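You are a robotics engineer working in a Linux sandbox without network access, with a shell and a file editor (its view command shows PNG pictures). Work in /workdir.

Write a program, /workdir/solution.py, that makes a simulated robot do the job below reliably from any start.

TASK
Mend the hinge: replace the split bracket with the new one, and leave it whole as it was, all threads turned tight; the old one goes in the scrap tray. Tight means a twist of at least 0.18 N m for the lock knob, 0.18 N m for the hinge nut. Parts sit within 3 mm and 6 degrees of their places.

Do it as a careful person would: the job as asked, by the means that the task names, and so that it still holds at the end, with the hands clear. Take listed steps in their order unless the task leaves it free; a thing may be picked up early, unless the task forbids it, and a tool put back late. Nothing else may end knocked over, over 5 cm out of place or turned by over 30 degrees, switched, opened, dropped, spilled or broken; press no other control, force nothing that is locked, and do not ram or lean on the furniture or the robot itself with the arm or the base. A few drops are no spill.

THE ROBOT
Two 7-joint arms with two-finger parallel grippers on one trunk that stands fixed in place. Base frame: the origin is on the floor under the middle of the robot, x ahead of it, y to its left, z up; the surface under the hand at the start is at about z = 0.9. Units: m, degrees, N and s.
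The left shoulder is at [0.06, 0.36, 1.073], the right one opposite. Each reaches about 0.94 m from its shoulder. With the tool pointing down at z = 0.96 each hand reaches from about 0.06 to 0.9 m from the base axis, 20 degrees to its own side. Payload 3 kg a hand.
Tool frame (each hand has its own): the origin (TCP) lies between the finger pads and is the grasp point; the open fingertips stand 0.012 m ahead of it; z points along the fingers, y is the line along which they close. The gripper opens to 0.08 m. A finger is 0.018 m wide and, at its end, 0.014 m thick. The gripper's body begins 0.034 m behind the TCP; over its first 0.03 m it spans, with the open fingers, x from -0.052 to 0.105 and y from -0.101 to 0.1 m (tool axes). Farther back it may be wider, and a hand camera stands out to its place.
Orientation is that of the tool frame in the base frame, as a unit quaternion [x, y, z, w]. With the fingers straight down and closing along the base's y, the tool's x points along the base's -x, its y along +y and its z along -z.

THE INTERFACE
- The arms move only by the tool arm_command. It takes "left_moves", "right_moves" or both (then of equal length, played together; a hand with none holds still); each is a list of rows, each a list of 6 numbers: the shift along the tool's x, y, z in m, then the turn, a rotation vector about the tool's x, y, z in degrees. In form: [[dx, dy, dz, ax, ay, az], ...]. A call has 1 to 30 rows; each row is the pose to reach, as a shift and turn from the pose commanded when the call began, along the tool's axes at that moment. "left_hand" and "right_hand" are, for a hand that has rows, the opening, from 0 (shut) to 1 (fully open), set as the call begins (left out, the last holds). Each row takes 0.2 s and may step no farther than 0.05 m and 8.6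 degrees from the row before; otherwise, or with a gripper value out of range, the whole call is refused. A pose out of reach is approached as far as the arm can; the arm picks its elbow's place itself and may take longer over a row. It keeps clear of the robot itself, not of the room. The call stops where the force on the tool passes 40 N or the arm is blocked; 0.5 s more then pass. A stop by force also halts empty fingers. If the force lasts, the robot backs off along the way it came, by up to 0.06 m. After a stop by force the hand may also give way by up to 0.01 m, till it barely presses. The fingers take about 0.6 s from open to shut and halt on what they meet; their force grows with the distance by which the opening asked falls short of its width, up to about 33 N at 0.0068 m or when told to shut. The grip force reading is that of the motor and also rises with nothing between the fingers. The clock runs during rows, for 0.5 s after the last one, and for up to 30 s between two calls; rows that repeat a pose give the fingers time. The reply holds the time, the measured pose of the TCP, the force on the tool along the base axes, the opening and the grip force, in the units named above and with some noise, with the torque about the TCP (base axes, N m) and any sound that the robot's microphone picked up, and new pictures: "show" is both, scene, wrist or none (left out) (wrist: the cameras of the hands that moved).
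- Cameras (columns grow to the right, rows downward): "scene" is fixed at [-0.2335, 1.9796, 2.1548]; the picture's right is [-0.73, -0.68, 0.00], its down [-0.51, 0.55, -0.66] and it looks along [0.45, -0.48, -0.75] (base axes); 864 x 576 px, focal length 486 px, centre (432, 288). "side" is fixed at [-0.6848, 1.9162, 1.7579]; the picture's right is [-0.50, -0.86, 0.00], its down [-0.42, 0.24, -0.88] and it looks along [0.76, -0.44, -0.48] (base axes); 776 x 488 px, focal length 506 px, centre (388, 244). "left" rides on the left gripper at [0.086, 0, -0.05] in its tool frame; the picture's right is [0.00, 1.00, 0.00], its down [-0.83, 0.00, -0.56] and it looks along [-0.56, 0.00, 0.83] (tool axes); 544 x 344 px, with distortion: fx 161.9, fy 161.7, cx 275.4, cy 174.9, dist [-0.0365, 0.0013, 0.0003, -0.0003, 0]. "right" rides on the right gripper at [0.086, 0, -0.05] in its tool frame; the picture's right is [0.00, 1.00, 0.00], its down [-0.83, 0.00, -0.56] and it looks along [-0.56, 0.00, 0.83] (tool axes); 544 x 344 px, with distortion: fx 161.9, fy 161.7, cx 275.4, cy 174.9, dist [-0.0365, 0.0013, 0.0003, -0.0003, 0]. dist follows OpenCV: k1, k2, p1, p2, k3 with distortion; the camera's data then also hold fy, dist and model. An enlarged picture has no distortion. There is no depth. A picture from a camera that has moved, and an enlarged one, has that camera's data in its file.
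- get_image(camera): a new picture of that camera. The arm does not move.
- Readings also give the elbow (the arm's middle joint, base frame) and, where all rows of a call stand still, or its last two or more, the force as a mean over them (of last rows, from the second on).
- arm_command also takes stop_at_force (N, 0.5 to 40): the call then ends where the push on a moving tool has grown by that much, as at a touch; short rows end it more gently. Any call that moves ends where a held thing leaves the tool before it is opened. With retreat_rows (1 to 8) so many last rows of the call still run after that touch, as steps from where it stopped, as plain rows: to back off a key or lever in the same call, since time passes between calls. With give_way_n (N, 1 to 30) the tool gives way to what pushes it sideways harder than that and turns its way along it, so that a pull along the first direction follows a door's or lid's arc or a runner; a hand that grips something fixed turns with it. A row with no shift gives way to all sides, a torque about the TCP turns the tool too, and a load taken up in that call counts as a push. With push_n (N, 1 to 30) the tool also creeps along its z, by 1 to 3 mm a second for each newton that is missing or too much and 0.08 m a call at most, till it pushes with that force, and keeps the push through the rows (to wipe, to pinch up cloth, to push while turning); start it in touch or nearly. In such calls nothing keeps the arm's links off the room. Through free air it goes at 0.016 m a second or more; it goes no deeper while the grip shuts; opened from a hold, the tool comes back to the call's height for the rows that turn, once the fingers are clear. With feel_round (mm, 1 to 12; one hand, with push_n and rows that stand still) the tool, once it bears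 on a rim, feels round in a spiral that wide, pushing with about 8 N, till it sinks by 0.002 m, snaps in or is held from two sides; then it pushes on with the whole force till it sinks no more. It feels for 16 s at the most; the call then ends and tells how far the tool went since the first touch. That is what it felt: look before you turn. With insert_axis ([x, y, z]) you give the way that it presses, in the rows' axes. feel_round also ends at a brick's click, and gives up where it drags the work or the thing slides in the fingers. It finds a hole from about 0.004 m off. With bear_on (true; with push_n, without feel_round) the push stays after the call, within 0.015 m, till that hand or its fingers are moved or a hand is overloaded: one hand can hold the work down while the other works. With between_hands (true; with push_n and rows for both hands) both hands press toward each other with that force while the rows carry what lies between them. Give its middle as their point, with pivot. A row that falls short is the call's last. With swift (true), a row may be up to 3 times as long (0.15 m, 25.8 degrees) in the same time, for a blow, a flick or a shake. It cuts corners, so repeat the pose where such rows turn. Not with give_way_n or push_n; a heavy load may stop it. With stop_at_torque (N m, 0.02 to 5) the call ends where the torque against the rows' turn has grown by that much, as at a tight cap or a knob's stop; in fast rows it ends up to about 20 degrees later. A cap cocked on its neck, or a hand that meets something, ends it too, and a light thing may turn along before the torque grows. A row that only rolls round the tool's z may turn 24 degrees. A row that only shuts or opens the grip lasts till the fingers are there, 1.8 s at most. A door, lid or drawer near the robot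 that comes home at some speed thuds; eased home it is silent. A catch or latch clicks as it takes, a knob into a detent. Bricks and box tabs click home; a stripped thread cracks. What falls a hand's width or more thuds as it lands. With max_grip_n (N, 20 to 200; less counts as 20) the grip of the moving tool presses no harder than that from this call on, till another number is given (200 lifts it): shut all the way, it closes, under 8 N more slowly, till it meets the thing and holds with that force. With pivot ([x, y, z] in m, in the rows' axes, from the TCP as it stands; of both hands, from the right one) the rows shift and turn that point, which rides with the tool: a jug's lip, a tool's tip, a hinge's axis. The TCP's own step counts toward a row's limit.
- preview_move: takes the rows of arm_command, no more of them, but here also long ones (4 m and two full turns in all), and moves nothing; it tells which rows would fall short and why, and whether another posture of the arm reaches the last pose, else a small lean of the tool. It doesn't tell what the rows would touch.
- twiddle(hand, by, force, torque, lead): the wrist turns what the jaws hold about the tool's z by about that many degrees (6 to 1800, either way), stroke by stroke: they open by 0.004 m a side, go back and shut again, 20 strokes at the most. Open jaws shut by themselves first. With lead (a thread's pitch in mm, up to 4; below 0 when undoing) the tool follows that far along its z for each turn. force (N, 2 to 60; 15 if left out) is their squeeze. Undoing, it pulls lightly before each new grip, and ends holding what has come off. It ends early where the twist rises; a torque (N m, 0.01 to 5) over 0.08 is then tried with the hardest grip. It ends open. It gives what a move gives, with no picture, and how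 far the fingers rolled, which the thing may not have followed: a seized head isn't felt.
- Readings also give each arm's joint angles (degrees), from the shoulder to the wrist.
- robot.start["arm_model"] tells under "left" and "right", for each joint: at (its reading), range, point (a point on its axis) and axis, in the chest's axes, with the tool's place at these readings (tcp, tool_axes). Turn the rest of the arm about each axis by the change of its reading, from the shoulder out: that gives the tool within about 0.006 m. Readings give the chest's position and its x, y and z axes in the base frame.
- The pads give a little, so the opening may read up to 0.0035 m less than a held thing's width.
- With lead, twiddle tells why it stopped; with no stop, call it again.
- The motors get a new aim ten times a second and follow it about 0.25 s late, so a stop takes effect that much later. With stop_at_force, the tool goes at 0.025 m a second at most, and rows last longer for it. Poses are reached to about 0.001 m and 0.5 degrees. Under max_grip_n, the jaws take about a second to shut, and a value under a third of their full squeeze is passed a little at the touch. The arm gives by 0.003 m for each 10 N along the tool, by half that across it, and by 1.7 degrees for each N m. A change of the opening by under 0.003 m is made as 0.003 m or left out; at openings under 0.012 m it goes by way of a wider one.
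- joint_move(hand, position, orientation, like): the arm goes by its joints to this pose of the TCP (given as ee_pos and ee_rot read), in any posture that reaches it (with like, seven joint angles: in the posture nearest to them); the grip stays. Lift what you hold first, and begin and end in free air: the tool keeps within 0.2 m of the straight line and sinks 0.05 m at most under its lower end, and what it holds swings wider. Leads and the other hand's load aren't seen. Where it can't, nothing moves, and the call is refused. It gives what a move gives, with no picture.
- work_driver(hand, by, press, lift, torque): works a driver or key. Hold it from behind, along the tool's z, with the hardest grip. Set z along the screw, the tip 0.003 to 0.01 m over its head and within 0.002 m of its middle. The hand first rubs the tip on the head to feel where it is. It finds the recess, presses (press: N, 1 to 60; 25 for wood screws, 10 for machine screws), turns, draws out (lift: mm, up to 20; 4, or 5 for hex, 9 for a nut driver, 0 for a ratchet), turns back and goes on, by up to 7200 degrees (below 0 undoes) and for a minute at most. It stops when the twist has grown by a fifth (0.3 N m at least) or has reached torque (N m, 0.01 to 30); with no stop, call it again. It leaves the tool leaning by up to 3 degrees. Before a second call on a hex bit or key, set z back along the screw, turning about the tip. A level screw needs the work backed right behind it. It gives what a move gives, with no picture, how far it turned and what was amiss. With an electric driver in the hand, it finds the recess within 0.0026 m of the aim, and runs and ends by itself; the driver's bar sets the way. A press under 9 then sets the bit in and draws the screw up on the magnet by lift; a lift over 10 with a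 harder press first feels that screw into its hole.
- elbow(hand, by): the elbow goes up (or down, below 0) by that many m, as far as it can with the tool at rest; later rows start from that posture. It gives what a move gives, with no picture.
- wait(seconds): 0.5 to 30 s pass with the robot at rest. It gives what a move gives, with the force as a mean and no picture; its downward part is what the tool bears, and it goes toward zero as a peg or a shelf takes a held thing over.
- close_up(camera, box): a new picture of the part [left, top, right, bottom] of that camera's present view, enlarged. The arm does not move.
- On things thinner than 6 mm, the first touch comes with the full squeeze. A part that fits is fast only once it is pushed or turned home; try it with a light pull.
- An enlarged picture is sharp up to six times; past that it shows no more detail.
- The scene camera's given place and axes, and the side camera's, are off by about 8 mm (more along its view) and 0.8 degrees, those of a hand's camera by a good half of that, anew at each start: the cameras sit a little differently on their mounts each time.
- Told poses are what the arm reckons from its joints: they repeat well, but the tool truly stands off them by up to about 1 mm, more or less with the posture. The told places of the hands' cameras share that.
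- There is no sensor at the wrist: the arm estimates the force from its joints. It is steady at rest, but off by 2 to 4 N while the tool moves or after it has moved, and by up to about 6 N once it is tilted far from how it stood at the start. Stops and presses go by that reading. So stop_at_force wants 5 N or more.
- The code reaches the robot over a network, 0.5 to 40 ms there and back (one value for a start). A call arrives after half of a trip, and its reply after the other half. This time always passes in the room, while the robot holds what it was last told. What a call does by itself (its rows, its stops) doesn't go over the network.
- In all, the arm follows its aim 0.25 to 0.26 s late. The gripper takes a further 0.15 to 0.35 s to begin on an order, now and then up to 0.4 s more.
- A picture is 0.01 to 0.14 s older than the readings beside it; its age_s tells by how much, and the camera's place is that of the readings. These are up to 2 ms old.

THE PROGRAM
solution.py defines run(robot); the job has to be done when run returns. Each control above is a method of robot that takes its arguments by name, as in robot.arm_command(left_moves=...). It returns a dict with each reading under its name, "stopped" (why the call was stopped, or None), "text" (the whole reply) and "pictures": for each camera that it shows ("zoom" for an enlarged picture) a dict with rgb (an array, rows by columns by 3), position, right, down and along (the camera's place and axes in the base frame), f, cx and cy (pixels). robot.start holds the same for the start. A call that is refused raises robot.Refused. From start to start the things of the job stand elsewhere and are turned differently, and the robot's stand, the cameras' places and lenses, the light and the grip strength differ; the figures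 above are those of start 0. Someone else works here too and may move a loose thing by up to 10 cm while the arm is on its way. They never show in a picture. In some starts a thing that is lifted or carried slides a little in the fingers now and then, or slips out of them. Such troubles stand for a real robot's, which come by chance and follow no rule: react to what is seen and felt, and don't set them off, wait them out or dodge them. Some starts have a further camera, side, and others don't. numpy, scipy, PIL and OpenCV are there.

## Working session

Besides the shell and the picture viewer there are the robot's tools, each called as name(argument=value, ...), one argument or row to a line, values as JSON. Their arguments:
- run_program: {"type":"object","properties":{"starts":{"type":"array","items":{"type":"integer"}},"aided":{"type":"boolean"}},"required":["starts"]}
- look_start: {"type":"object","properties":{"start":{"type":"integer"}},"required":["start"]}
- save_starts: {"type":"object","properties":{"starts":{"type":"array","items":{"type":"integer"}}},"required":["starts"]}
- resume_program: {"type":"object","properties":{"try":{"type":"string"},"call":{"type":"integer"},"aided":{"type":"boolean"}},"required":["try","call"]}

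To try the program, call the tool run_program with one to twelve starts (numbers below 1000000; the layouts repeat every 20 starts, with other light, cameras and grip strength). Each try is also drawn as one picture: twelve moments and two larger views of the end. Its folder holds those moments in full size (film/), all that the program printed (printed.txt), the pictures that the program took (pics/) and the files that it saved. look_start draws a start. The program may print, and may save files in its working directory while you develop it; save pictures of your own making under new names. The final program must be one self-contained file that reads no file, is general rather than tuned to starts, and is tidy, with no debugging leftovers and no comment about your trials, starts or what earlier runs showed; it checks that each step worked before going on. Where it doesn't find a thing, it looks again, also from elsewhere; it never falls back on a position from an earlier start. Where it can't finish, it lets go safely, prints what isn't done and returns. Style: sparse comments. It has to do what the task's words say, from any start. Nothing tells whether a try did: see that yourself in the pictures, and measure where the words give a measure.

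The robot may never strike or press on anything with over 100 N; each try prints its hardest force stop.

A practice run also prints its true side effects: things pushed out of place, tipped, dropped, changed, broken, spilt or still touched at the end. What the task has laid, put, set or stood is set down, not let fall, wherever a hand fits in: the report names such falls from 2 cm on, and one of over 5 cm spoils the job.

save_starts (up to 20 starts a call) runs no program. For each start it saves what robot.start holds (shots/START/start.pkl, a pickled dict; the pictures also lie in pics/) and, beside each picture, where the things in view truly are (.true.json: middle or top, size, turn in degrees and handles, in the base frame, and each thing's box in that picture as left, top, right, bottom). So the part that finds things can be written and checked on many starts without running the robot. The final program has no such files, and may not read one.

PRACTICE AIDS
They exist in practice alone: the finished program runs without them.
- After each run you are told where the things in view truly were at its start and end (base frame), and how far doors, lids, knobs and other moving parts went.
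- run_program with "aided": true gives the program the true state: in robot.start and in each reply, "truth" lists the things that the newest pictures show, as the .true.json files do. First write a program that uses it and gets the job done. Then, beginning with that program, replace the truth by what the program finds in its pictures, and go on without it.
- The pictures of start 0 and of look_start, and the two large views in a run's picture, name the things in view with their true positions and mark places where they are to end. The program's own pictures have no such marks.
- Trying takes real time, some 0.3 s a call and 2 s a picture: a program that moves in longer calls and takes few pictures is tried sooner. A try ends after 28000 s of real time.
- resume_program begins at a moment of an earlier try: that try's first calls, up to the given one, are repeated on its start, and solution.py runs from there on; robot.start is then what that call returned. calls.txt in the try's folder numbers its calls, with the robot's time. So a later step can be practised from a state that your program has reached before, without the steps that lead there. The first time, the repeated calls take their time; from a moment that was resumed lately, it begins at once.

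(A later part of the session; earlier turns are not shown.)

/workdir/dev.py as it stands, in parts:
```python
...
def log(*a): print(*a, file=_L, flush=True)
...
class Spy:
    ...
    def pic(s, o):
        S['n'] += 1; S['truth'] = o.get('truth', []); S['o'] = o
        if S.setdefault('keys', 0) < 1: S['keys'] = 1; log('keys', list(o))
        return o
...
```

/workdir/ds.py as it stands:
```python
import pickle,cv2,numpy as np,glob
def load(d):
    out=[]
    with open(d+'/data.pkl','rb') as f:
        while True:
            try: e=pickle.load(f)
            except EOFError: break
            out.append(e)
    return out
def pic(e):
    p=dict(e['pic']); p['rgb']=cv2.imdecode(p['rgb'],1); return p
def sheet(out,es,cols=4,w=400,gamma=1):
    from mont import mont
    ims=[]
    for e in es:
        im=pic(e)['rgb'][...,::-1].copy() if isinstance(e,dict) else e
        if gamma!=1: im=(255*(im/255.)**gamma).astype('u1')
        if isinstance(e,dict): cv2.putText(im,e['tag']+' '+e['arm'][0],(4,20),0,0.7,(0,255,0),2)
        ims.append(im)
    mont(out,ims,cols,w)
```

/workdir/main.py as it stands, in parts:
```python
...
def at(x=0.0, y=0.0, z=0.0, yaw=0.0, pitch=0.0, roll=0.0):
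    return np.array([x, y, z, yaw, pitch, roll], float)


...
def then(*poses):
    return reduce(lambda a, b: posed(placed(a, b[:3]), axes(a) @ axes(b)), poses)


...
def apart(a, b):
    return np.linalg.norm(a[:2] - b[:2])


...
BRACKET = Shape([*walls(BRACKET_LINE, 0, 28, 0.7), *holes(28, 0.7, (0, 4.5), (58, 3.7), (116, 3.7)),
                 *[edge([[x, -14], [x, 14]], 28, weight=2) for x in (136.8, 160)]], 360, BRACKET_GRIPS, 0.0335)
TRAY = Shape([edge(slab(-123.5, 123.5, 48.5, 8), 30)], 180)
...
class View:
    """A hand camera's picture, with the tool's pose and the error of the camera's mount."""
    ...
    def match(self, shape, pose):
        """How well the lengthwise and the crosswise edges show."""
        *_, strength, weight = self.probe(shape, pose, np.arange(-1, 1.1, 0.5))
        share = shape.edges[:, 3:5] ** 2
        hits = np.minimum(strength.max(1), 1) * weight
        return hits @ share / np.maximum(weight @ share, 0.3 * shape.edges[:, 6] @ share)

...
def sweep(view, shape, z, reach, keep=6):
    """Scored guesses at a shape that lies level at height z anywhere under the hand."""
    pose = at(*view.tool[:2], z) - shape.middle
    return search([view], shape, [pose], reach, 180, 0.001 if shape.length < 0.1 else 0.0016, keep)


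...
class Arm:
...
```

```bash
cd /workdir && awk '/STEP fit the inner/{f=1} f' runs/009_start4/log.txt | sed -n '63,200p' | grep -vE "2r \[0.0, 0.0, 0.0, 0.0, 0.0, 0.0\]" | awk '/^  #/{match($0,/\| [-0-9.]+/); y=substr($0,RSTART+2,RLENGTH-2); match($0,/ M[-0-9.]+/); m=substr($0,RSTART+2,RLENGTH-2); match($0,/ w[0-9.]+/); w=substr($0,RSTART+2,RLENGTH-2); printf "%s:%s/%s/%s ",$4,y,w,m; next} {print substr($0,1,150)}' | head -24
```

```text
1r:-163.7/37.2/-0.05 TWIST 0.11
2r:-163.7/37.2/-0.05 12r:149.3/24.9/0.04 3r:146.5/24.9/0.13 3r:143.3/25.2/0.14 3r:140.2/25.2/0.15 3r:137.4/25.2/0.09 1r:136.9/37.2/-0.06 TWIST 0.21
4r:-150.7/37.2/-0.10 12r:-151.3/25.2/0.00 3r:-154.0/24.9/0.10 3r:-157.0/25.2/0.08 3r:-160.1/25.2/0.04 3r:-163.2/25.2/0.08 1r:-163.2/37.2/-0.13 TWIST 0.21
2r:-163.2/37.2/-0.12 12r:178.1/24.9/0.14 3r:175.6/24.9/0.25 3r:172.5/25.2/0.04 3r:169.4/25.2/0.08 3r:166.3/25.2/0.09 1r:166.3/37.2/-0.11 TWIST 0.18
3r:-157.7/37.2/-0.06 12r:176.0/24.6/-0.09 3r:173.0/24.6/0.11 3r:170.2/24.6/0.09 3r:167.4/24.6/0.13 3r:164.1/24.6/0.25 1r:164.1/36.6/-0.06 TWIST 0.19
3r:-159.9/36.6/-0.07 12r:-178.5/24.9/0.08 3r:179.1/24.9/0.27 3r:176.0/25.2/-0.01 3r:173.0/25.2/0.02 3r:170.1/25.2/0.08 1r:169.6/37.2/-0.09 TWIST 0.11
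3r:-153.9/37.2/0.02 12r:175.0/24.6/-0.01 3r:172.4/24.6/0.11 3r:169.4/24.6/0.17 3r:166.4/24.6/0.14 3r:163.4/24.6/0.04 1r:163.0/36.6/-0.11 TWIST 0.24
3r:-160.5/36.6/-0.15 12r:-170.5/24.6/-0.19 3r:-172.9/24.6/0.11 3r:-175.9/24.6/0.18 3r:-179.1/24.9/0.30 3r:177.9/24.9/0.12 1r:177.4/36.9/-0.01 TWIST 0.19
3r:-146.2/36.9/-0.05 12r:-147.5/24.9/0.17 3r:-150.2/24.9/0.13 3r:-153.4/25.2/0.02 3r:-156.3/25.2/0.20 3r:-159.5/25.2/0.00 1r:-159.5/37.2/-0.06 TWIST 0.07
2r:-159.5/37.2/-0.06 12r:179.7/24.9/-0.08 3r:177.0/24.9/0.02 3r:173.6/25.2/-0.08 3r:170.7/25.2/0.10 3r:167.5/25.2/-0.03 1r:167.5/37.2/-0.08 TWIST 0.05
1r:167.5/37.2/-0.07 MISHAP the inner hinge nut doesn't come tight
2r:167.5/37.2/-0.14 10r:39.9/37.2/-0.02 :// 8r:130.2/37.2/-0.09 :// EXAMINE inner hinge nut 0.97 (0.97) [0.5048 0.0175 0.9775 | -148.7 0.0 0.0] guess [0.5054 0.0177 0.9838 | -148.7 0.0 0.0] mid [0.5048 0.0175 0.9855]  
TAKE inner hinge nut right 0 105 [0.5048 0.0175 0.9775 | -148.7 0.0 0.0]
9r:-26.8/37.2/-0.06 3r:-43.8/37.2/-0.04 :// SIGHT inner hinge nut 0.89  [0.5052 0.0174 0.9775 | -43.7 0.0 0.0] was [0.5048 0.0175 0.9775 | -43.7 0.0 0.0] mid [0.5052 0.0174 0.9855]  TRUE [0.505,
5r:-43.8/37.2/0.11 :// SIGHT inner hinge nut 0.86  [0.5051 0.0175 0.9775 | -43.7 0.0 0.0] was [0.5052 0.0174 0.9775 | -43.7 0.0 0.0] mid [0.5051 0.0175 0.9855]  TRUE [0.505,
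HINGE right [0.5052 -0.0404 0.8998 | 90.0 0.0 0.0]
1r:-43.8/37.2/0.11 1r:-43.8/37.2/0.01 12r:-151.9/24.6/-0.04 12r:-44.3/36.6/-0.03 12r:-152.1/25.2/-0.01 12r:-44.4/37.2/-0.16 12r:-151.9/24.9/-0.03 12r:-44.3/36.9/-0.04 12r:-152.0/24.6/-0.09 12r:-44.5/36.6/-0.02 12r:-151.9/25.2/-0.16 12r:-44.2/37.2/-0.12 12r:-151.8/24.6/0.00 12r:-44.5/36.6/-0.06 12r:-151.9/25.2/0.03 12r:-44.3/37.2/-0.05 12r:-151.8/24.9/-0.12 1r:-151.8/24.9/-0.11 FREE False
12r:-44.5/36.9/0.00 12r:-152.0/24.6/-0.12 1r:-151.9/24.6/-0.10 FREE True
3r:-151.9/24.6/-0.15 :// HOLD inner hinge nut True 0.78 [0.0005 0.0001 -0.0180 | -0.0 0.0 -0.0] was [0.0000 0.0000 -0.0180 | 0.0 0.0 0.0] mid [0.5043 0.0173 1.0171]  TRUE [0.5
3r:-149.1/24.6/-0.08 
```

```bash
cd /workdir && grep -n "def tighten" -A32 aided1.py | cut -c1-170 | head -60; python3 - <<'E'
import ds
e=ds.load('runs/009_start4')[-1]
print([t for t in e['truth'] if 'nut' in t['name']][:1])
E
```

```text
[{'name': 'hinge nut', 'centre': [0.505, 0.017, 0.986], 'size': [0.026, 0.026, 0.016], 'yaw': -120.0, 'tilt': 0, 'foot_top_z': [0.978, 0.994]}]
```

```bash
cd /workdir && tail -22 runs/008_start9/log.txt | cut -c1-200; echo; tail -14 runs/007_start2/log.txt | cut -c1-200
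```

```text
stopped in row 5 (right hand): it sank and bears again, or is held from two sides; the commanded pose is now the measured one
1861 TRIAL ring feel (-2, 0) moved [ 2.7  4.  -9.7] yaw 0.5 F [-1.4, 0.1, -1.5] w 0.043 dt 5.9 stopped in row 5 (right hand): it sank and bears again, or i
1872    truth ring [0.454, 0.06, 0.995] -90.0 37 [0.979, 1.012]
1881 r STOP t 771.6 p [0.4551, 0.0619, 0.9919] yaw 90.4 F [0.2, 0.1, -1.2] M 0.17 w 0.043 40.2 j [-74.6, 116.9, -58.7] ["stopped in row 2 (right hand): the force on the tool changed by as much as was 
1893 r STOP t 776.3 p [0.4549, 0.0618, 0.9919] yaw 90.5 F [2.2, 2.0, -1.2] M -0.06 w 0.043 39.5 j [-73.9, 117.5, -58.9] ['the right tool went since the first touch: [-0.0002, -0.0001, 0.0001]', 'stopp
1893 -58.9]
right_elbow: [0.09, -0.2, 1.3559]
right joints allow a turn about the tool's z of: [200.0, -160.0]
the right tool went since the first touch: [-0.0002, -0.0001, 0.0001]
chest position: [0.0, 0.0, 1.0728]
chest axes: [[1.0, 0.0, 0.0], [0.0, 1.0, 0.0], [0.0, 0.0, 1.0]]
stopped in row 5 (right hand): it sank and bears again, or is held from two sides; the commanded pose is now the measured one
1893 TRIAL ring feel (0, 2.6) moved [  0.3  -0.5 -10.5] yaw 0.5 F [2.2, 2.0, -1.2] w 0.043 dt 6.0 stopped in row 5 (right hand): it sank and bears again, or i
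1902    truth ring [0.454, 0.06, 0.996] -90.0 37 [0.979, 1.012]
1914 r over ring t 786.5 p [0.369, -0.1045, 0.9244] yaw 0.0 F [-0.2, 1.0, -1.3] M -0.03 w 0.043 40.3 j [-86.5, 154.4, 58.2] 
1914    truth ring [0.369, -0.105, 0.917] 179.0 36 [0.901, 0.934]
1914    in hand ring over [-0.0008  0.0003  0.0013] -1.0 0.043
1922 r STOP t 790.9 p [0.3696, -0.1041, 0.9228] yaw 0.1 F [-0.3, 0.5, -0.8] M -0.05 w 0.043 40.5 j [-85.3, 154.1, 56.7] ["stopped in row 1 (right hand): the force on the tool changed by as much as was
1922 r down ring t 790.9 p [0.3696, -0.1041, 0.9228] yaw 0.1 F [-0.3, 0.5, -0.8] M -0.05 w 0.043 40.5 j [-85.3, 154.1, 56.7] ["stopped in row 1 (right hand): the force on the tool changed by as much a
1922    short by 0.010099999999999887
1923    truth ring [0.37, -0.104, 0.916] 180.0 35 [0.9, 0.932]
1923    in hand ring stuck [-0.0004  0.0009  0.0019] -0.1150516114539073 0.043

1132 l grip new t 442.0 p [0.4965, 0.2852, 0.9341] yaw 100.0 F [1.2, -0.3, 0.6] M 0.05 w 0.0347 40.0 j [-13.8, 147.3, 106.8] 
1134    truth new [0.498, 0.278, 0.914] 100.0 0 [0.9, 0.928]
1134    in hand new grip [0. 0. 0.] 2.842170943040401e-14 0.0347
1136 l lifted new t 442.9 p [0.4963, 0.2844, 0.9639] yaw 100.0 F [0.8, 0.8, -1.4] M -0.02 w 0.0347 40.5 j [-13.3, 146.0, 105.5] 
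1137    truth new [0.498, 0.278, 0.944] 100.0 0 [0.93, 0.958]
1137    in hand new lift [ 0.0008 -0.0003  0.0002] 2.842170943040401e-14 0.0347
1155 l over new t 450.8 p [0.606, -0.0199, 1.0242] yaw -90.0 F [0.6, -0.5, -0.8] M -0.04 w 0.0347 39.9 j [7.3, 93.9, -46.1] 
1156    truth new [0.606, -0.013, 1.004] -90.0 0 [0.99, 1.018]
1156    in hand new over [ 0.0005  0.0002 -0.0001] 0.0 0.0347
1165 l STOP t 455.5 p [0.6052, -0.0197, 1.0163] yaw -90.2 F [-0.6, 1.4, -0.8] M -0.01 w 0.0347 39.8 j [7.3, 95.1, -46.1] ["stopped in row 1 (left hand): the force on the tool changed by as much as was
1165 l down new t 455.5 p [0.6052, -0.0197, 1.0163] yaw -90.2 F [-0.6, 1.4, -0.8] M -0.01 w 0.0347 39.8 j [7.3, 95.1, -46.1] ["stopped in row 1 (left hand): the force on the tool changed by as much as
1165    short by 0.06219999999999992
1166    truth new [0.605, -0.013, 0.996] -90.0 1 [0.98, 1.012]
1166    in hand new stuck [ 0.0007  0.0002 -0.0002] 0.16208162922305291 0.0347
```

```bash
cd /workdir && grep -il "tight\|twid" runs/*/log.txt runs/*/printed.txt | head -20; grep -h -iE "tight|twid|torq" runs/007_start0/log.txt | head -12 | cut -c1-200; grep -n -iE "tight" -A14 runs/007_start0/solution.py | sed -n 1,40p | cut -c1-160
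```

```text
runs/009_start4/log.txt
runs/009_start5/log.txt
runs/009_start6/log.txt
runs/009_start7/log.txt
runs/004_start0/printed.txt
runs/009_start4/printed.txt
runs/009_start5/printed.txt
runs/009_start6/printed.txt
runs/009_start7/printed.txt
```

```bash
cd /workdir && grep -iE "tight|twid|torq|roll" runs/004_start0/printed.txt | tail -24 | cut -c1-190; grep -hE "on nut|screw|roll|turn" runs/007_start0/log.txt | tail -12 | cut -c1-200
```

```text
twiddle {'by': -360, 'lead': -1.25, 'force': 30, 'torque': 0.6} | time_s: 33.5 | ee_pos: [0.6047, -0.0411, 1.0016] | ee_rot: [1.0, 0.0, -0.001, 0.0] | force: [2.0, 0.4, 0.8] | mean force: [1
twiddle {'by': -360, 'lead': -1.25, 'force': 30, 'torque': 0.6} | time_s: 67.8 | ee_pos: [0.605, -0.0411, 1.0029] | ee_rot: [1.0, 0.002, 0.0, 0.005] | force: [0.5, -0.7, 0.5] | mean force: [
twiddle {'by': -720, 'lead': -1.25, 'force': 30, 'torque': 0.6} | time_s: 130.7 | ee_pos: [0.6049, -0.0412, 1.0063] | ee_rot: [1.0, 0.006, 0.003, 0.002] | force: [0.3, 0.2, 0.6] | mean force
```

```bash
cd /workdir && grep -l "stop_at_torque" runs/*/solution.py | tr '\n' ' '; echo; grep -n "stop_at_torque" -B6 -A16 runs/007_start0/solution.py | cut -c1-170 | head -44
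```

```text
runs/006_start0/solution.py runs/006_start1/solution.py runs/006_start10/solution.py runs/006_start2/solution.py runs/006_start4/solution.py runs/006_start6/solution.py runs/007_start0/solution.py runs/007_start1/solution.py runs/007_start12/solution.py runs/007_start14/solution.py runs/007_start15/solution.py runs/007_start2/solution.py runs/007_start3/solution.py runs/007_start5/solution.py runs/007_start7/solution.py runs/007_start9/solution.py runs/008_start9/solution.py runs/009_start0/solution.py runs/009_start1/solution.py runs/009_start2/solution.py runs/009_start3/solution.py runs/009_start4/solution.py runs/009_start5/solution.py runs/009_start6/solution.py runs/009_start7/solution.py runs/009_start8/solution.py runs/009_start9/solution.py 
238-        s.put(A, k, c + [0, 0, 0.006], hi + s.held[1], 0.008, release=False)
239-        adv = (0.00125 if k == 'knob' else 0.001)*0.8
240-        g = A.ap.copy(); z = A.p[2]; turned = 0
241-        for i in range(12):
242-            y0 = A.yaw; z0 = A.p[2]
243-            z -= adv
244:            kw = dict(stop_at_torque=0.35) if (i+1)*adv > 0.0048 else {}
245-            ok = A.stroke(np.r_[g[:2] if i == 0 else c[:2], z - (0.001 if i == 0 else 0)], 288, 0, **kw); A.brief('on %d sink %.4f' % (i, z0-A.p[2]))
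246-            if i == 0:
247-                z1 = A.p[2]; A.go(np.r_[A.ap[:2], z+0.002], hold=0); A.brief('pull test %.4f' % (A.p[2]-z1))
248-            if not ok:
249-                M = [A.last[A.n+'_moment'][2]]
250-                for j in range(4):
251-                    A.cmd([[0,0,0,0,0,3]]); M.append(A.last[A.n+'_moment'][2])
252-                A.grip(P[k][9]); b = A.last[A.n+'_moment'][2]
253-                log('   twist', M, b)
254-                if np.median(M[-3:]) - b > 0.22: break
255-                z += adv*(1-(y0-A.yaw)/288)
256-            A.stroke(np.r_[c[:2], z], -(hi-A.yaw), P[k][9])
257-        A.go(np.r_[c[:2], 1.04], hold=2); A.sync()
258-        s.pick_truth(k, A.snap('after ' + k, box(k, c, 0)), c)
259-    def park(s, A, k, x, y, th):
260-        if th is None: th = s.held[1]
```

```bash
cd /workdir && grep -h "twist \[" runs/006_start*/log.txt runs/007_start*/log.txt runs/006_start*/printed.txt 2>/dev/null | cut -c1-110 | head -30; grep -hE " on [0-9]+ sink" runs/007_start0/log.txt | grep -i "grew" | head -4 | cut -c1-330
```

```text
1609    twist [-0.18, 0.31, 0.5, 0.25, 0.34] 0.01
1873    twist [-0.04, 0.28, 0.33, 0.38, 0.25] 0.04
1693    twist [-0.36, 0.68, 0.68, 0.42, 0.59] -0.03
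1963    twist [0.13, 0.46, 0.54, 0.66, 0.62] 0.23
2207    twist [0.18, 0.49, 0.57, 0.57, 0.4] 0.19
```

```bash
cd /workdir && cat > lg.py <<'E'
import sys,re
d,a,b=sys.argv[1],int(sys.argv[2]),int(sys.argv[3]); n=0; w=int(sys.argv[4]) if len(sys.argv)>4 else 200
for l in open(f'runs/{d}/log.txt'):
    m=re.match(r'  #(\d+)',l)
    if m: n=int(m[1])
    if a<=n<=b and 'picture' not in l and not l.startswith('HINGE'):
        l=l.strip()
        l=re.sub(r'stopped in row (\d+) \(\w+ hand\): the ',r'!\1 ',l); l=re.sub(r'(?<![\d.])-?0\.0(?![\d])','0',l); l=re.sub(r'\.0(?=[,\] ])','',l)
        l=re.sub(r'(?<![\d.])0\.(\d\d\d)(\d)',r'\1.\2',l); l=re.sub(r'(?<![\d.])1\.(\d\d\d)(\d)',r'1\1.\2',l)
        l=re.sub(r'#(\d+) \d+s',r'#\1',l); l=l.replace(', ',' ').replace("'",'').replace('  ',' ').replace('force on the tool','F').replace('changed by as much as','asked')
        print(l[:w])
E
python3 lg.py 009_start0 190 222
```

```text
SIGHT hinge cheek 0.94 [605.3 -039.3 970.3 | 90 0 0] was [605.4 -039.5 970.3 | 90.1 0 0] mid [605.3 014.7 974.3] TRUE [0.605 0.014 0.974] yaw -90 tilt 0
#191 r 5r [-0.2 0 56.7 0 0 0.1] {hand: 0.64} -> [605.5 009.4 1002.6 | 89.9 0.2 0.1] w49.9 F [-1 -1 0] M0.05
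#192 r 2r [0.7 0.2 -0.7 0.1 -0.2 -0.1] -> [605.1 008.1 1002.7 | 89.9 0.2 0.1] w49.9 F [-1 0 0] M0.01
#193 r 2r [-0.6 -0.2 -0.6 0.1 -0.2 -0.1] -> [605.4 009.7 1003.8 | 90.4 0.2 0.1] w49.9 F [-1 -1 0] M-0.02
SIGHT hinge cheek 0.82 [605.4 -039.5 970.3 | 90.2 0 0] was [605.3 -039.3 970.3 | 90 0 0] mid [605.1 014.5 974.3] TRUE [0.605 0.014 0.974] yaw -90 tilt 0
#195 r 1r [0.2 0.2 0 0 0 -0.2] -> [605.4 009.6 1003.9 | 90.4 0.2 0.1] w49.9 F [-1 -1 0] M-0.02
#196 r 1r [0 0 20 0 0 0] {force: 8} -> [604.8 009.2 983.6 | 90.5 0 -0.2] w49.9 F [0 0 -1] M0.05
#197 r 1r [0 0 0 0 0 0] {hand: 0} -> [604.8 009.1 983.6 | 90.5 0 -0.2] w39.4 F [0 0 -1] M0.05
#198 r 3r [0 0 -23.9 0 0 0] {force: 15} -> [604.4 009.0 1007.2 | 90.5 0 -0.2] w39.4 F [0 -2 -3] M-0.02
HOLD hinge cheek True 0.90 [-049.0 000.1 -013.1 | -0.3 0 0] was [-048.0 -000.0 -013.0 | 0 0 0] mid [604.5 0.014 998.1] TRUE [0.605 0.014 0.998] yaw -90 tilt 0
#200 r 8r [-61.7 147.1 -0.3 0 0 -0.1] -> [497.4 053.0 1007.7 | 90.6 -0.1 0.1] w0 F [-2 0 0] M-0.08 !6 held thing left the tool; heard: thud
MISHAP slipped out of the fingers
#201 r 1r [0 0 0 0 0 0] {hand: 0.62} -> [497.5 052.6 1007.7 | 90.6 -0.1 0.1] w50.4 F [-2 0 0] M-0.09
#202 r 2r [-0.1 0.1 -52.3 0 0 0] -> [497.8 052.6 1059.9 | 90.6 -0.1 0.1] w50.4 F [1 -1 0] M-0.14
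#203 r 5r [-5.1 -0.1 -38.5 0.1 0 46.9] {swift: 1} -> [497.6 057.6 1098.4 | 43.9 -0.1 0] w50.4 F [0 -2 -2] M0.07
#205 r 7r [0 0 0 0 0 -90] {swift: 1} -> [497.6 057.9 1098.4 | 133.8 0.1 -0.2] w50.4 F [1 -2 0] M0.01
EXAMINE hinge cheek 0.52 (0.52) [546.4 -016.7 910.3 | 106.8 0 0] guess [497.8 004.0 994.5 | 90.4 0 0] mid [530.8 0.035 914.3] TRUE [0.548 0.037 0.913] yaw -95 tilt 29
#207 r 8r [0 0 -41.5 0 0 90] {swift: 1} -> [497.2 057.8 1139.9 | 43.7 -0.1 0.1] w50.4 F [1 -2 0] M0.02
#209 r 4r [-24.7 -54.9 41.5 0 0 5] -> [553.1 035.4 1098.0 | 38.9 0 0] w50.4 F [0 -1 -1] M0.00
#211 r 7r [0 0 0 0 0 -90] {swift: 1} -> [553.0 034.8 1098.7 | 128.7 0.2 -0.1] w50.4 F [-1 -3 0] M-0.13
EXAMINE hinge cheek 0.92 (0.92) [544.9 -017.2 912.8 | 85.8 2.4 8.8] guess [549.7 -018.5 900.4 | 86.3 0 0] mid [549.5 036.8 914.5] TRUE [0.548 0.037 0.913] yaw -95 tilt 29
TAKE hinge cheek right 0.048 0 [544.9 -017.2 912.8 | 85.8 2.4 8.8]
#213 r 5r [1.6 4.9 38.5 0 0 42.9] {swift: 1} -> [550.6 031.2 1059.9 | 85.7 0.2 0] w50.4 F [1 -1 0] M0.11
SIGHT hinge cheek 0.89 [544.5 -017.8 912.9 | 86.1 2.4 8.8] was [544.9 -017.2 912.8 | 85.8 2.4 8.8] mid [548.9 036.2 914.6] TRUE [0.548 0.037 0.913] yaw -95 tilt 29
#215 r 8r [0.6 0.5 109.7 0 0 -0.3] {hand: 0.64} -> [549.9 031.3 959.4 | 86 0.1 -1.5] w49.7 F [-6 -8 20] M-0.22
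#216 r 2r [0.8 0.2 9.1 -1.5 -0.1 0] -> [550.1 032.5 959.3 | 85.8 -0.4 -1.8] w49.9 F [-3 -1 4] M-0.08 !2 F passed
MISHAP !2 F passed its limit at 44 N (the readings are from after the stop); the commanded pose is now the measured one
TAKE hinge cheek right 0.048 0 [544.5 -017.8 912.9 | 86.1 2.4 8.8]
#217 r 3r [-0.7 -3.1 -100.6 0 0 0] -> [552.2 031.2 1059.9 | 85.8 -0.4 -1.2] w50.4 F [1 -1 0] M-0.09
#218 r 3r [2 0.1 0 -1.8 0.4 -0.3] -> [551.5 029.0 1059.6 | 86.1 0.2 0.6] w50.4 F [0 -1 0] M-0.21
SIGHT hinge cheek 0.93 [544.4 -017.4 912.9 | 85.9 2.4 8.8] was [544.5 -017.8 912.9 | 86.1 2.4 8.8] mid [548.8 036.6 914.6] TRUE [0.548 0.037 0.913] yaw -95 tilt 29
#220 r 8r [-0.4 0.1 109.7 0 0 0.1] {hand: 0.64} -> [549.6 030.9 959.7 | 86.1 0.1 -1.1] w49.1 F [-9 -7 23] M-0.17
#221 r 2r [0 0 9.4 -1.1 -0.1 0.2] -> [550.2 032.0 959.3 | 85.9 -0.3 -1.9] w49.9 F [-4 -1 5] M0.04 !2 F passed
MISHAP !2 F passed its limit at 46 N (the readings are from after the stop); the commanded pose is now the measured one
TAKE hinge cheek right 0.048 0 [544.4 -017.4 912.9 | 85.9 2.4 8.8]
#222 r 3r [-0.5 -3.3 -100.6 0 0 0] -> [552.9 031.1 1059.9 | 85.9 -0.3 -0.9] w50.4 F [1 -3 0] M-0.07
```

```bash
cd /workdir && for s in 3 6 7; do echo start $s; for n in $(grep -B1 "MISHAP slipped" runs/009_start$s/log.txt | grep -oE "^  #[0-9]+" | tr -d ' #'); do python3 lg.py 009_start$s $((n-2)) $((n+14)) 170 | grep -E "held thing|EXAM|TAKE|^#$n |^#$((n-1)) " ; echo; done; done
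```

```text
start 3
#391 l 3r [0 0 -58.4 0 0 0] -> [343.2 210.2 1011.7 | -179.9 0.1 -0.2] w25.2 F [0 2 -1] M-0.07 heard: thud
#392 l 12r [110 113.9 0 0 0 -89.7] -> [346.1 208.6 1011.6 | -178.2 0 -0.2] w0 F [0 2 -1] M-0.05 !1 held thing left the tool;
EXAMINE spacer block 0.94 (0.94) [343.7 210.3 899.1 | 0.2 0 0] guess [346.4 208.1 994.0 | 2.1 0 0] mid [343.7 210.3 910.1] TRUE [0.344 0.21 0.911] yaw -180 tilt 0
TAKE spacer block left 0 180 [343.7 210.3 899.7 | 0.2 0 0]

#481 r 3r [0 0 -58.7 0 0 0] -> [369.9 005.5 1016.0 | -0.3 0 -0.2] w41.2 F [-1 1 0] M-0.06
#482 r 20r [-63.9 3.9 0 0 0 -158.7] -> [388.5 007.5 1016.2 | 48.3 0 -0.1] w0 F [0 0 0] M0.06 !7 held thing left the tool; heard: thud
EXAMINE lock knob 0.93 (0.93) [380.8 008.8 899.0 | 57.8 0 0] guess [389.4 008.3 993.5 | 48.5 0 0] mid [380.1 007.5 910.5] TRUE [0.38 0.007 0.911] yaw -122 tilt 0
TAKE lock knob right 0 288 [380.8 008.8 900.0 | 57.8 0 0]

start 6
#507 l 1r [0 0 0 0 0 0] {hand: 0} -> [406.7 -170.0 914.4 | -90.3 0.2 0] w21.6 F [-1 -1 0] M0.01
#508 l 3r [0 0 -35 0 0 0] {force: 15} -> [406.9 -170.2 943.4 | -90.3 0.2 0] w0 F [0 -1 -2] M0.08 !2 held thing left the tool;
EXAMINE handle arm 0.89 (0.89) [408.3 -103.6 898.0 | 89.7 0.1 -3.3] guess [407.3 -102.2 929.6 | 89.7 0 0] mid [ 407.3 -177.3 908.1] TRUE [0.407 -0.177 0.91] yaw -90 tilt 
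TAKE handle arm left -0.068 180 [408.3 -103.6 898.0 | 89.7 0.1 -3.3]

#1009 r 4r [0 0 -73.6 0 0 0] -> [470.9 078.0 1026.2 | 0.2 -0.2 -0.1] w0 F [-3 -1 -2] M-0.10 !4 held thing left the tool;
EXAMINE outer hinge nut 0.90 (0.90) [476.9 093.2 899.4 | 0.2 0 0] guess [470.8 078.1 1008.6 | 0.2 0 0] mid [476.9 093.2 907.4] TRUE [0.477 0.093 0.908] yaw 144 tilt 0
TAKE outer hinge nut right 0 0 [476.9 093.2 899.6 | 0.2 0 0]

start 7
#429 l 3r [0 0 -58.7 0 0 0] -> [493.5 330.6 1011.3 | -179.7 0 0.3] w0 F [1 -1 0] M0.00 !3 held thing left the tool;
EXAMINE spacer block 1.00 (1.00) [489.2 330.3 900.1 | 0.1 -0.7 -0.5] guess [494.5 330.9 993.6 | -0.2 0 0] mid [0.489 330.4 911.1] TRUE [0.49 0.331 0.911] yaw 180 tilt 0
TAKE spacer block left 0 180 [489.2 330.3 900.1 | 0.1 0 0]

#514 r 1r [0 0 0 0 0 0] {hand: 0} -> [359.4 005.9 923.3 | 107.5 0.1 -0.2] w41.1 F [0 -1 1] M0.02
#515 r 3r [0 0 -35 0 0 0] {force: 15} -> [359.6 005.9 958.5 | 107.5 0 -0.3] w27.4 F [0 -2 0] M-0.05 !3 held thing left the tool;
EXAMINE lock knob 0.92 (0.92) [359.3 024.3 900.7 | -65.9 0 0] guess [359.7 005.9 935.5 | -72.5 0 0] mid [358.7 025.6 912.2] TRUE [0.358 0.026 0.911] yaw 114 tilt 0
TAKE lock knob right 0 180 [359.3 024.3 900.7 | -65.9 0 0]
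```

```bash
cd /workdir && python3 lg.py 009_start3 488 534 170 | grep -vE "^#[0-9]+ r [12]r \[[-0-9. ]*\] ->" | head -34
```

```text
EXAMINE lock knob 0.93 (0.93) [380.8 008.8 899.0 | 57.8 0 0] guess [389.4 008.3 993.5 | 48.5 0 0] mid [380.1 007.5 910.5] TRUE [0.38 0.007 0.911] yaw -122 tilt 0
TAKE lock knob right 0 288 [380.8 008.8 900.0 | 57.8 0 0]
#489 r 11r [-6.7 3.9 10.3 0 0 152.4] {swift: 1} -> [381.2 008.7 1059.6 | -14.3 -0.1 0.2] w49.6 F [-1 0 1] M0.11
SIGHT lock knob 0.91 [380.6 008.9 900.0 | -14 0 0] was [380.8 008.8 900.0 | -14.2 0 0] mid [379.2 009.2 911.5] TRUE [0.38 0.007 0.911] yaw -122 tilt 0
#491 r 8r [0.3 0 112 0 0 -0.2] {hand: 0.66} -> [380.3 008.8 948.0 | -14.1 0.1 0] w52.6 F [0 0 0] M0.14
SIGHT lock knob 0.90 [381.2 008.2 900.0 | -13.9 0 0] was [380.6 008.9 900.0 | -14 0 0] mid [379.8 008.5 911.5] TRUE [0.38 0.007 0.911] yaw -122 tilt 0
#494 r 1r [0 0 25 0 0 0] {force: 8} -> [381.4 008.4 933.0 | -14.1 -0.1 0] w52.6 F [0 -1 2] M0.10 !1 F changed
#495 r 1r [0 0 10 0 0 0] {force: 8} -> [382.3 008.5 932.8 | -14.3 -0.2 0.1] w52.6 F [-1 0 3] M0.10 !1 F changed
MISHAP the fingers met something at the lock knob
#496 r 3r [0 0 -127.2 0 0 0] -> [381.1 008.1 1059.8 | -14.1 0 0.1] w52.6 F [1 0 0] M-0.10
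#497 r 6r [1.5 0 -10.3 0 0 -63] {swift: 1} -> [379.6 009.0 1070.0 | 49.2 0.3 0] w52.6 F [1 0 1] M-0.03
#499 r 8r [0 0 0 0 0 -90] {swift: 1} -> [380.4 008.6 1069.8 | 139.1 0.1 -0.1] w52.6 F [0 -1 1] M0.08
EXAMINE lock knob 0.88 (0.88) [380.9 008.6 899.3 | -13.7 0 0] guess [381.2 008.2 900.0 | -13.9 0 0] mid [379.5 008.9 910.8] TRUE [0.38 0.007 0.911] yaw -122 tilt 0
TAKE lock knob right 0 36 [380.9 008.6 900.0 | -13.7 0 0]
#501 r 9r [0.8 -0.8 10.3 0 0 116.7] {swift: 1} -> [381.0 008.8 1059.8 | 22.5 0.2 0.2] w52.6 F [1 2 1] M0.12
SIGHT lock knob 0.90 [380.5 008.7 900.0 | -157.8 0 0] was [380.9 008.6 900.0 | -157.7 0 0] mid [381.8 009.2 911.5] TRUE [0.38 0.007 0.911] yaw -122 tilt 0
#503 r 8r [0.3 0.2 112 0 0 0.1] {hand: 0.66} -> [380.7 008.8 947.9 | 22.1 -0.1 0.1] w52.6 F [0 0 1] M0.13
SIGHT lock knob 0.89 [381.5 008.6 900.0 | -157.7 0 0] was [380.5 008.7 900.0 | -157.8 0 0] mid [382.9 009.1 911.5] TRUE [0.38 0.007 0.911] yaw -122 tilt 0
#506 r 1r [0 0 25 0 0 0] {force: 8} -> [382.4 008.2 932.9 | 22 -0.2 0.1] w52.6 F [-1 -2 2] M0.11 !1 F changed
#507 r 1r [0 0 9.9 0 0 0] {force: 8} -> [382.3 007.9 932.9 | 22 -0.2 0.1] w52.6 F [-1 -1 1] M0.06 !1 F changed
MISHAP the fingers met something at the lock knob
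#508 r 3r [0 0 -127.1 0 0 0] -> [381.6 008.7 1059.3 | 22 -0.2 0.2] w52.6 F [-1 1 -1] M-0.08
#509 r 6r [-1.5 0 -10.3 0 0 -26.6] -> [383.2 009.2 1069.7 | 48.7 -0.2 0.1] w52.6 F [0 0 -1] M0.05
#511 r 7r [0 0 0 0 0 -90] {swift: 1} -> [382.9 009.3 1070.3 | 139 -0.1 0] w52.6 F [2 0 0] M0.03
EXAMINE lock knob 0.91 (0.91) [380.8 008.3 899.4 | -157.5 0 0] guess [381.5 008.6 900.0 | -157.7 0 0] mid [382.1 008.9 910.9] TRUE [0.38 0.007 0.911] yaw -122 tilt 0
TAKE lock knob right 0 288 [380.8 008.3 900.0 | -157.5 0 0]
#513 r 4r [-1 2 10.3 0 0 8.3] -> [380.6 007.8 1060.0 | 130.6 0 -0.1] w52.6 F [0 0 1] M0.07
SIGHT lock knob 0.88 [380.8 008.3 900.0 | 130.2 0 0] was [380.8 008.3 900.0 | 130.5 0 0] mid [381.8 007.2 911.5] TRUE [0.38 0.007 0.911] yaw -122 tilt 0
#515 r 8r [0 -0.1 112 0 0 0.3] {hand: 0.66} -> [382.4 008.0 950.1 | 130.2 0 0] w52.6 F [0 1 0] M0.18 !8 F passed
MISHAP !8 F passed its limit at 40 N (the readings are from after the stop); the commanded pose is now the measured one
TAKE lock knob right 0 0 [380.8 008.3 900.0 | 130.2 0 0]
#516 r 3r [0 0 -109.9 0 0 0] -> [381.7 008.8 1060.1 | 130.2 0 0] w52.6 F [1 1 -1] M-0.04
#517 r 3r [-1.3 1 0 0 0 0] -> [380.2 008.9 1060.1 | 130.2 0 0.1] w52.6 F [1 1 0] M-0.03
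SIGHT lock knob 0.88 [380.9 008.2 900.0 | 130.3 0 0] was [380.8 008.3 900.0 | 130.2 0 0] mid [381.9 007.1 911.5] TRUE [0.38 0.007 0.911] yaw -122 tilt 0
```

View /workdir/runs/009_start3/film.png

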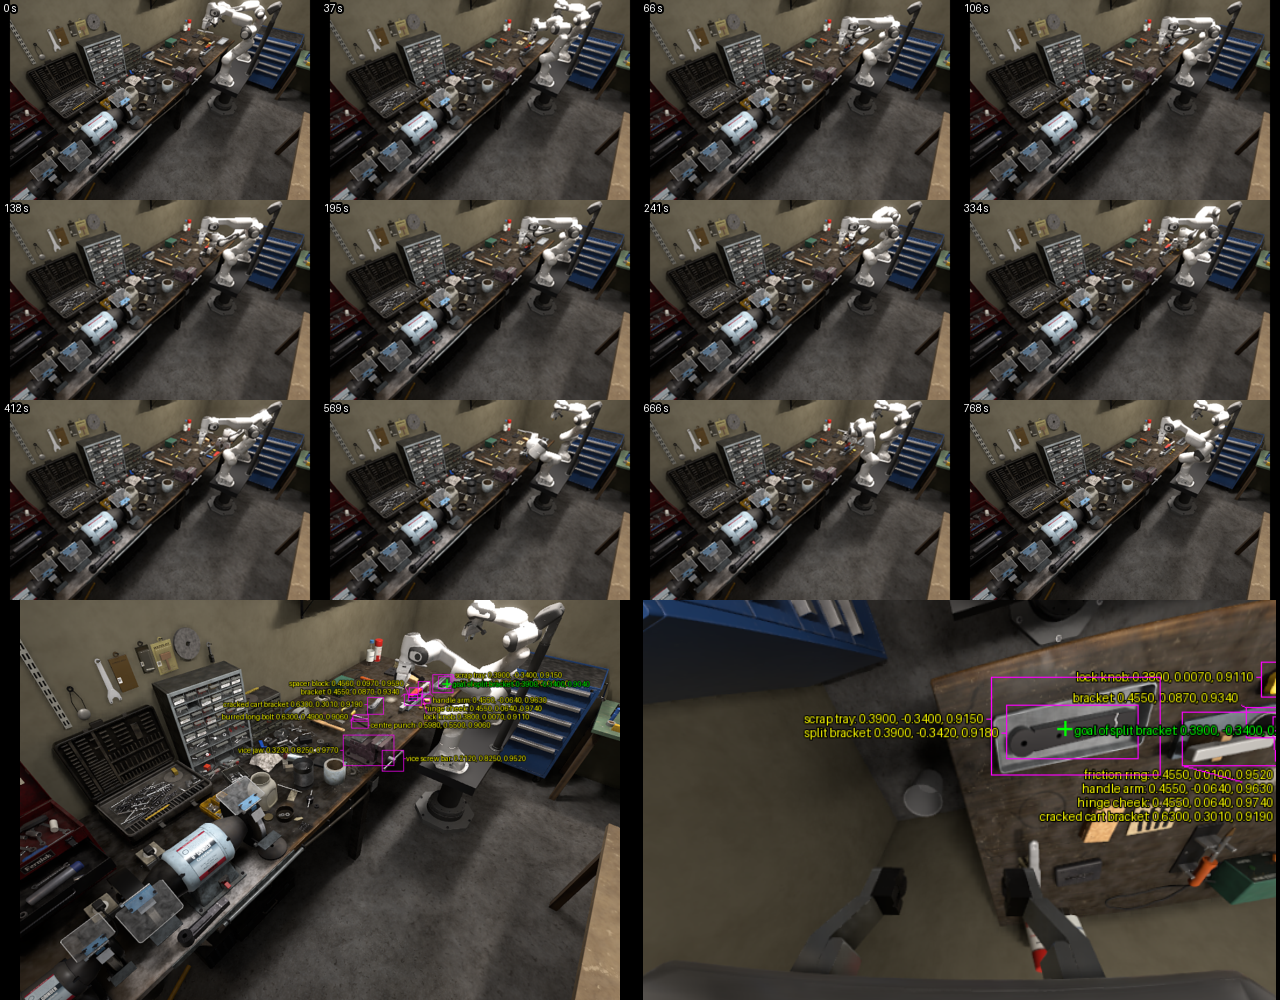

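```bash
cd /workdir && python3 lg.py 009_start9 366 421 190 | grep -E "EXAM|SIGHT|PRESS|MISH|HOLD" | head -12; echo; python3 lg.py 009_start6 270 278 170| tail -5; echo;  python3 lg.py 009_start5 298 309 170 | grep -E "TAKE|SIGHT|!"; echo; python3 lg.py 009_start1 300 312 170 | grep -E "SIGHT|EXAM"
```

```text
HOLD split bracket True 0.83 [068.6 -000.8 -032.8 | 179.8 0 0] was [070.0 000.0 -033.5 | 180 0 0] mid [0.454 0.139 1008.5] TRUE [0.454 0.138 1.008] yaw -90 tilt 0
HOLD split bracket True 0.79 [068.6 -000.3 -032.8 | -179.9 0 0] was [068.6 -000.8 -032.8 | 179.8 0 0] mid [0.647 020.9 951.1] TRUE [0.647 0.02 0.951] yaw -91 tilt 0
PRESS gap 005.8 load [647.0 -056.4 907.6 | 88.7 -0.7 4.3] goal [645.5 -055.1 901.3 | 88.9 -1.2 5.4]
SIGHT split bracket 0.46 [645.7 -058.4 901.2 | 89.1 -1.2 5.3] was [645.5 -055.1 901.3 | 88.9 -1.2 5.4] mid [648.2 0.018 916.7] TRUE [0.65 0.018 0.92] yaw -91 tilt 3
EXAMINE scrap tray 0.53 (0.53) [627.6 -006.8 915.3 | 89.9 0 0] guess [646.6 021.6 899.4 | 88.9 0 0] mid [ 627.6 -006.8 930.3]
EXAMINE scrap tray 0.50 (0.50) [650.2 024.9 901.8 | 89.7 0 0] guess [650.2 020.2 899.4 | 89.1 0 0] mid [650.2 024.9 916.8]
EXAMINE scrap tray 0.28 (0.28) [556.3 -030.9 905.7 | 89.5 0 0] guess [551.0 -035.8 899.4 | 89.1 0 0] mid [ 556.3 -030.9 920.7]
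EXAMINE scrap tray 0.27 (0.27) [544.7 006.8 898.1 | 89.4 0 0] guess [552.6 007.4 899.4 | 89.1 0 0] mid [544.7 006.8 913.1]
MISHAP the split bracket isnt in the tray
EXAMINE scrap tray 0.53 (0.53) [618.3 019.8 898.6 | 91.5 0 0] guess [627.6 -006.8 915.3 | 89.9 0 0] mid [618.3 019.8 913.6]
EXAMINE scrap tray 0.45 (0.45) [390.4 -265.5 900.7 | 89.8 0 0] guess [391.3 -250.2 899.4 | 89.1 0 0] mid [ 390.4 -265.5 915.7] TRUE [0.39 -0.29 0.915] yaw -90 tilt 0
EXAMINE scrap tray 0.15 (0.15) [390.9 -220.5 900.4 | -90.5 0 0] guess [389.7 -219.8 899.4 | -89.1 0 0] mid [ 390.9 -220.5 915.4] TRUE [0.39 -0.29 0.915] yaw -90 tilt 0

HOLD friction ring True 0.83 [-000.4 000.1 -012.7 | 0 0 0] was [000.0 000.2 -012.9 | 0 0 0] mid [ 469.7 -144.1 0.939 ] TRUE [0.47 -0.144 0.939] yaw -165 tilt 1
#276 r 1r [-0.5 0.1 0.2 0 0 0] -> [470.2 -144.1 947.7 | -0.2 0.3 0.3] w41.9 F [-1 -1 0] M0.02
#277 r 2r [0 0 39 0 0 0] {force: 7} -> [470.8 -144.3 912.6 | -0.2 0.3 0.3] w41.9 F [-2 0 1] M0.09 !2 F passed
MISHAP !2 F passed its limit at 40 N (the readings are from after the stop); the commanded pose is now the measured one
#278 r 4r [0.2 -0.4 -34.7 0.3 -0.3 -0.3] -> [471.1 -145.5 947.4 | -0.1 -0.1 0.1] w41.9 F [-2 0 -1] M-0.02

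TAKE new bracket right 0.07 180 [690.5 -040.4 900.2 | -97.3 0 0]
SIGHT new bracket 0.80 [691.2 -040.2 900.2 | -97.3 0 0] was [690.5 -040.4 900.2 | -97.3 0 0] mid [ 681.4 -116.3 914.2] TRUE [0.681 -0.117 0.914] yaw 83 tilt 0
SIGHT new bracket 0.86 [691.2 -039.9 900.2 | -97.3 0 0] was [691.2 -040.2 900.2 | -97.3 0 0] mid [ 681.5 -0.116  914.2] TRUE [0.681 -0.117 0.914] yaw 83 tilt 0
#307 r 1r [0 0 19.5 0 0 0] {force: 8} -> [682.3 -109.1 950.7 | 82.5 0.1 0.2] w47 F [2 0 1] M0.05 !1 F changed
#308 r 1r [0 0 17 0 0 0] {force: 8} -> [682.0 -108.9 950.7 | 82.5 0.1 0.2] w47 F [1 0 0] M-0.01 !1 F changed

SIGHT new bracket 0.92 [591.6 435.3 898.8 | -154 0 0] was [591.2 435.7 898.8 | -153.8 0 0] mid [522.6 401.7 912.8] TRUE [0.522 0.402 0.914] yaw 26 tilt 0
SIGHT new bracket 0.30 LOST [592.8 438.1 898.8 | -149.5 0 0] was [591.6 435.3 898.8 | -154 0 0] mid [526.7 399.2 912.8] TRUE [0.509 0.34 0.914] yaw 28 tilt 0
EXAMINE new bracket 0.37 (0.37) [575.3 381.9 901.0 | -156.9 -16 0.8] guess [591.6 435.3 898.8 | -154 0 0] mid [510.9 354.7 935.6] TRUE [0.509 0.34 0.914] yaw 28 tilt 0
```

```bash
cd /workdir && for s in 0 1 2 3 4 5 6 7 8 9; do echo -n "$s: "; grep -E "EXAMINE (scrap|new)" runs/009_start$s/log.txt | head -9 | awk '{printf "%s %s%s(%s,%s) ", substr($2,1,1), $5, ($0~/TRUE/?"":"?"), substr($6,2,5), substr($7,1,6)}'; echo; done; python3 - <<'E'
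import ds
es=ds.load('runs/009_start9'); es=[e for e in es if 'tray' in e['step']]
print(len(es),[e['n'] for e in es])
ds.sheet('v/a.png',es[:4]+es[-2:],3,400,0.7)
E
```

```text
0: n (0.88)(0.489,0.2555) s (0.98)(0.541,-0.391) 
1: n (0.88)(0.591,0.4357) s (0.99)(0.541,-0.391) s (0.97)(0.541,-0.392) s (1.00)(0.541,-0.392) n (0.37)(0.575,0.3819) n (0.87)(0.576,0.3762) 
2: n (0.87)(0.483,0.3541) s (0.98)(0.541,-0.442) s (0.97)(0.541,-0.442) s (0.99)(0.541,-0.441) 
3: n (0.82)(0.303,0.4428) s (0.99)(0.391,-0.341) s (0.98)(0.391,-0.341) s (0.99)(0.391,-0.341) 
4: n (0.94)(0.548,0.3314) s (1.00)(0.441,-0.391) s (1.00)(0.441,-0.391) s (1.00)(0.441,-0.391) 
5: n (0.92)(0.690,-0.040) s (0.99)(0.541,-0.441) s (1.00)(0.541,-0.442) s (1.00)(0.541,-0.442) n (0.92)(0.690,-0.040) 
6: n (0.90)(0.508,0.2468) s (1.00)(0.491,-0.392) s (1.00)(0.491,-0.391) s (1.00)(0.491,-0.391) 
7: n (0.92)(0.402,0.2603) s (0.50)(0.513,0.0728) s (0.42)?(0.833,-0.404) s (0.30)?(0.516,-0.003) s (0.28)?(0.423,0.0819) s (0.48)?(0.517,0.0828) s (0.28)?(0.422,-0.004) s (0.16)?(0.273,0.1216) s (0.18)?(0.275,0.0699) 
8: n (0.83)(0.545,0.3613) s (0.99)(0.441,-0.342) s (0.96)(0.441,-0.342) s (1.00)(0.441,-0.342) 
9: n (0.95)(0.401,0.4728) s (0.49)?(0.466,0.1266) s (0.24)?(0.742,-0.389) s (0.33)?(0.466,0.0475) s (0.11)?(0.221,0.1593) s (0.31)?(0.372,0.1291) s (0.26)?(0.372,0.0470) s (0.34)?(0.465,-0.008) s (0.40)?(0.467,0.1430) 
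35 [45, 47, 50, 52, 54, 56, 58, 60, 62, 64, 66, 68, 70, 72, 74, 76, 78, 80, 82, 84, 86, 88, 90, 92, 94, 96, 98, 100, 102, 104, 107, 109, 111, 113, 115]
```

View /workdir/v/a.png

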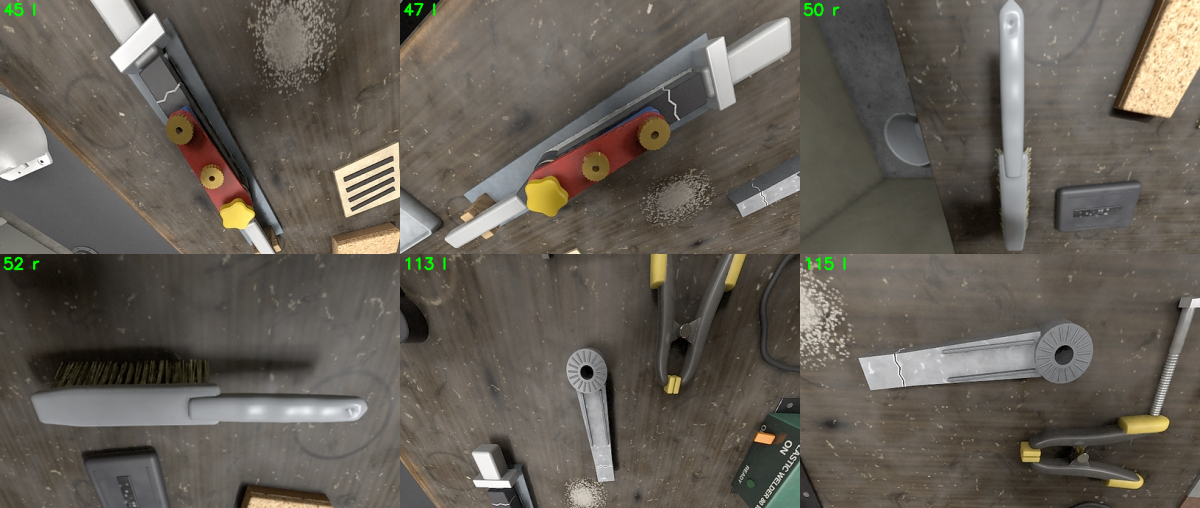

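```bash
cd /workdir && cat > t.py <<'E'
import pickle,glob,json,ds
from main import *
class R: pass
for st in range(20):
    r=R(); r.start=pickle.load(open(f'shots/{st}/start.pkl','rb')); T={}
    for f in glob.glob(f'shots/{st}/pics/*.true.json'):
        for t in json.load(open(f))['things']: T[t['name']]=t
    A=[Arm(r,'right',-1),Arm(r,'left',1)]; o=''
    for sh,c in ((TRAY,np.array(T['spacer block']['centre'])+[-.065,-.437,0]),(BRACKET,np.array(T['bracket']['centre']))):
        g=[(s,apart(then(p,sh.middle),c)<.03) for a in A for s,p in sweep(a.first_view,sh,.9,.4)]
        o+=' %.2f/%.2f'%(max([s for s,t in g if t]+[0]),max([s for s,t in g if not t]))
    print(st,o,end=' |')
print()
for e in ds.load('runs/009_start9')+ds.load('runs/009_start7'):
    if 'tray' in e['step'] and 'dist' in e['pic']:
        v=View(ds.pic(e),e['tool'],e['mount']); c=then(e['hinge'],at(-.35,.065))
        g=[(s,apart(p,c)<.03) for s,p in sweep(v,TRAY,.9,.25)]
        print('%.2f,%.2f: %.2f/%.2f'%(*e['tool'][:2],max([s for s,t in g if t]+[0]),max([s for s,t in g if not t])),end=' | ')
E
python3 t.py
```

```text
0  1.07/0.77 0.75/0.55 |1  1.21/0.81 0.97/0.56 |2  0.83/0.78 1.21/0.59 |3  1.41/0.76 1.08/0.68 |4  1.37/0.84 1.10/0.65 |5  1.03/0.76 0.90/0.52 |6  0.92/0.70 1.09/0.60 |7  0.00/0.73 1.20/0.61 |8  0.80/0.66 0.97/0.56 |9  0.66/0.82 1.08/0.68 |10  1.39/0.84 1.00/0.52 |11  0.75/0.69 0.77/0.55 |12  1.08/0.68 0.90/0.53 |13  1.01/0.64 0.71/0.53 |14  1.18/0.64 0.80/0.53 |15  1.05/0.75 0.92/0.63 |16  0.63/0.73 0.00/0.70 |17  1.07/0.70 0.93/0.57 |18  1.03/0.60 1.05/0.53 |19  1.01/0.74 0.68/0.58 |
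0.45,0.06: 0.00/0.62 | 0.40,-0.00: 0.00/0.64 | 0.55,0.00: 0.00/0.53 | 0.40,0.20: 0.00/0.67 | 0.55,0.20: 0.00/0.69 | 0.50,0.01: 0.00/0.65 | 0.40,0.00: 0.00/0.71 | 0.69,-0.00: 0.00/0.66 | 0.55,0.20: 0.00/0.76 | 0.55,-0.20: 0.80/0.67 | 
```

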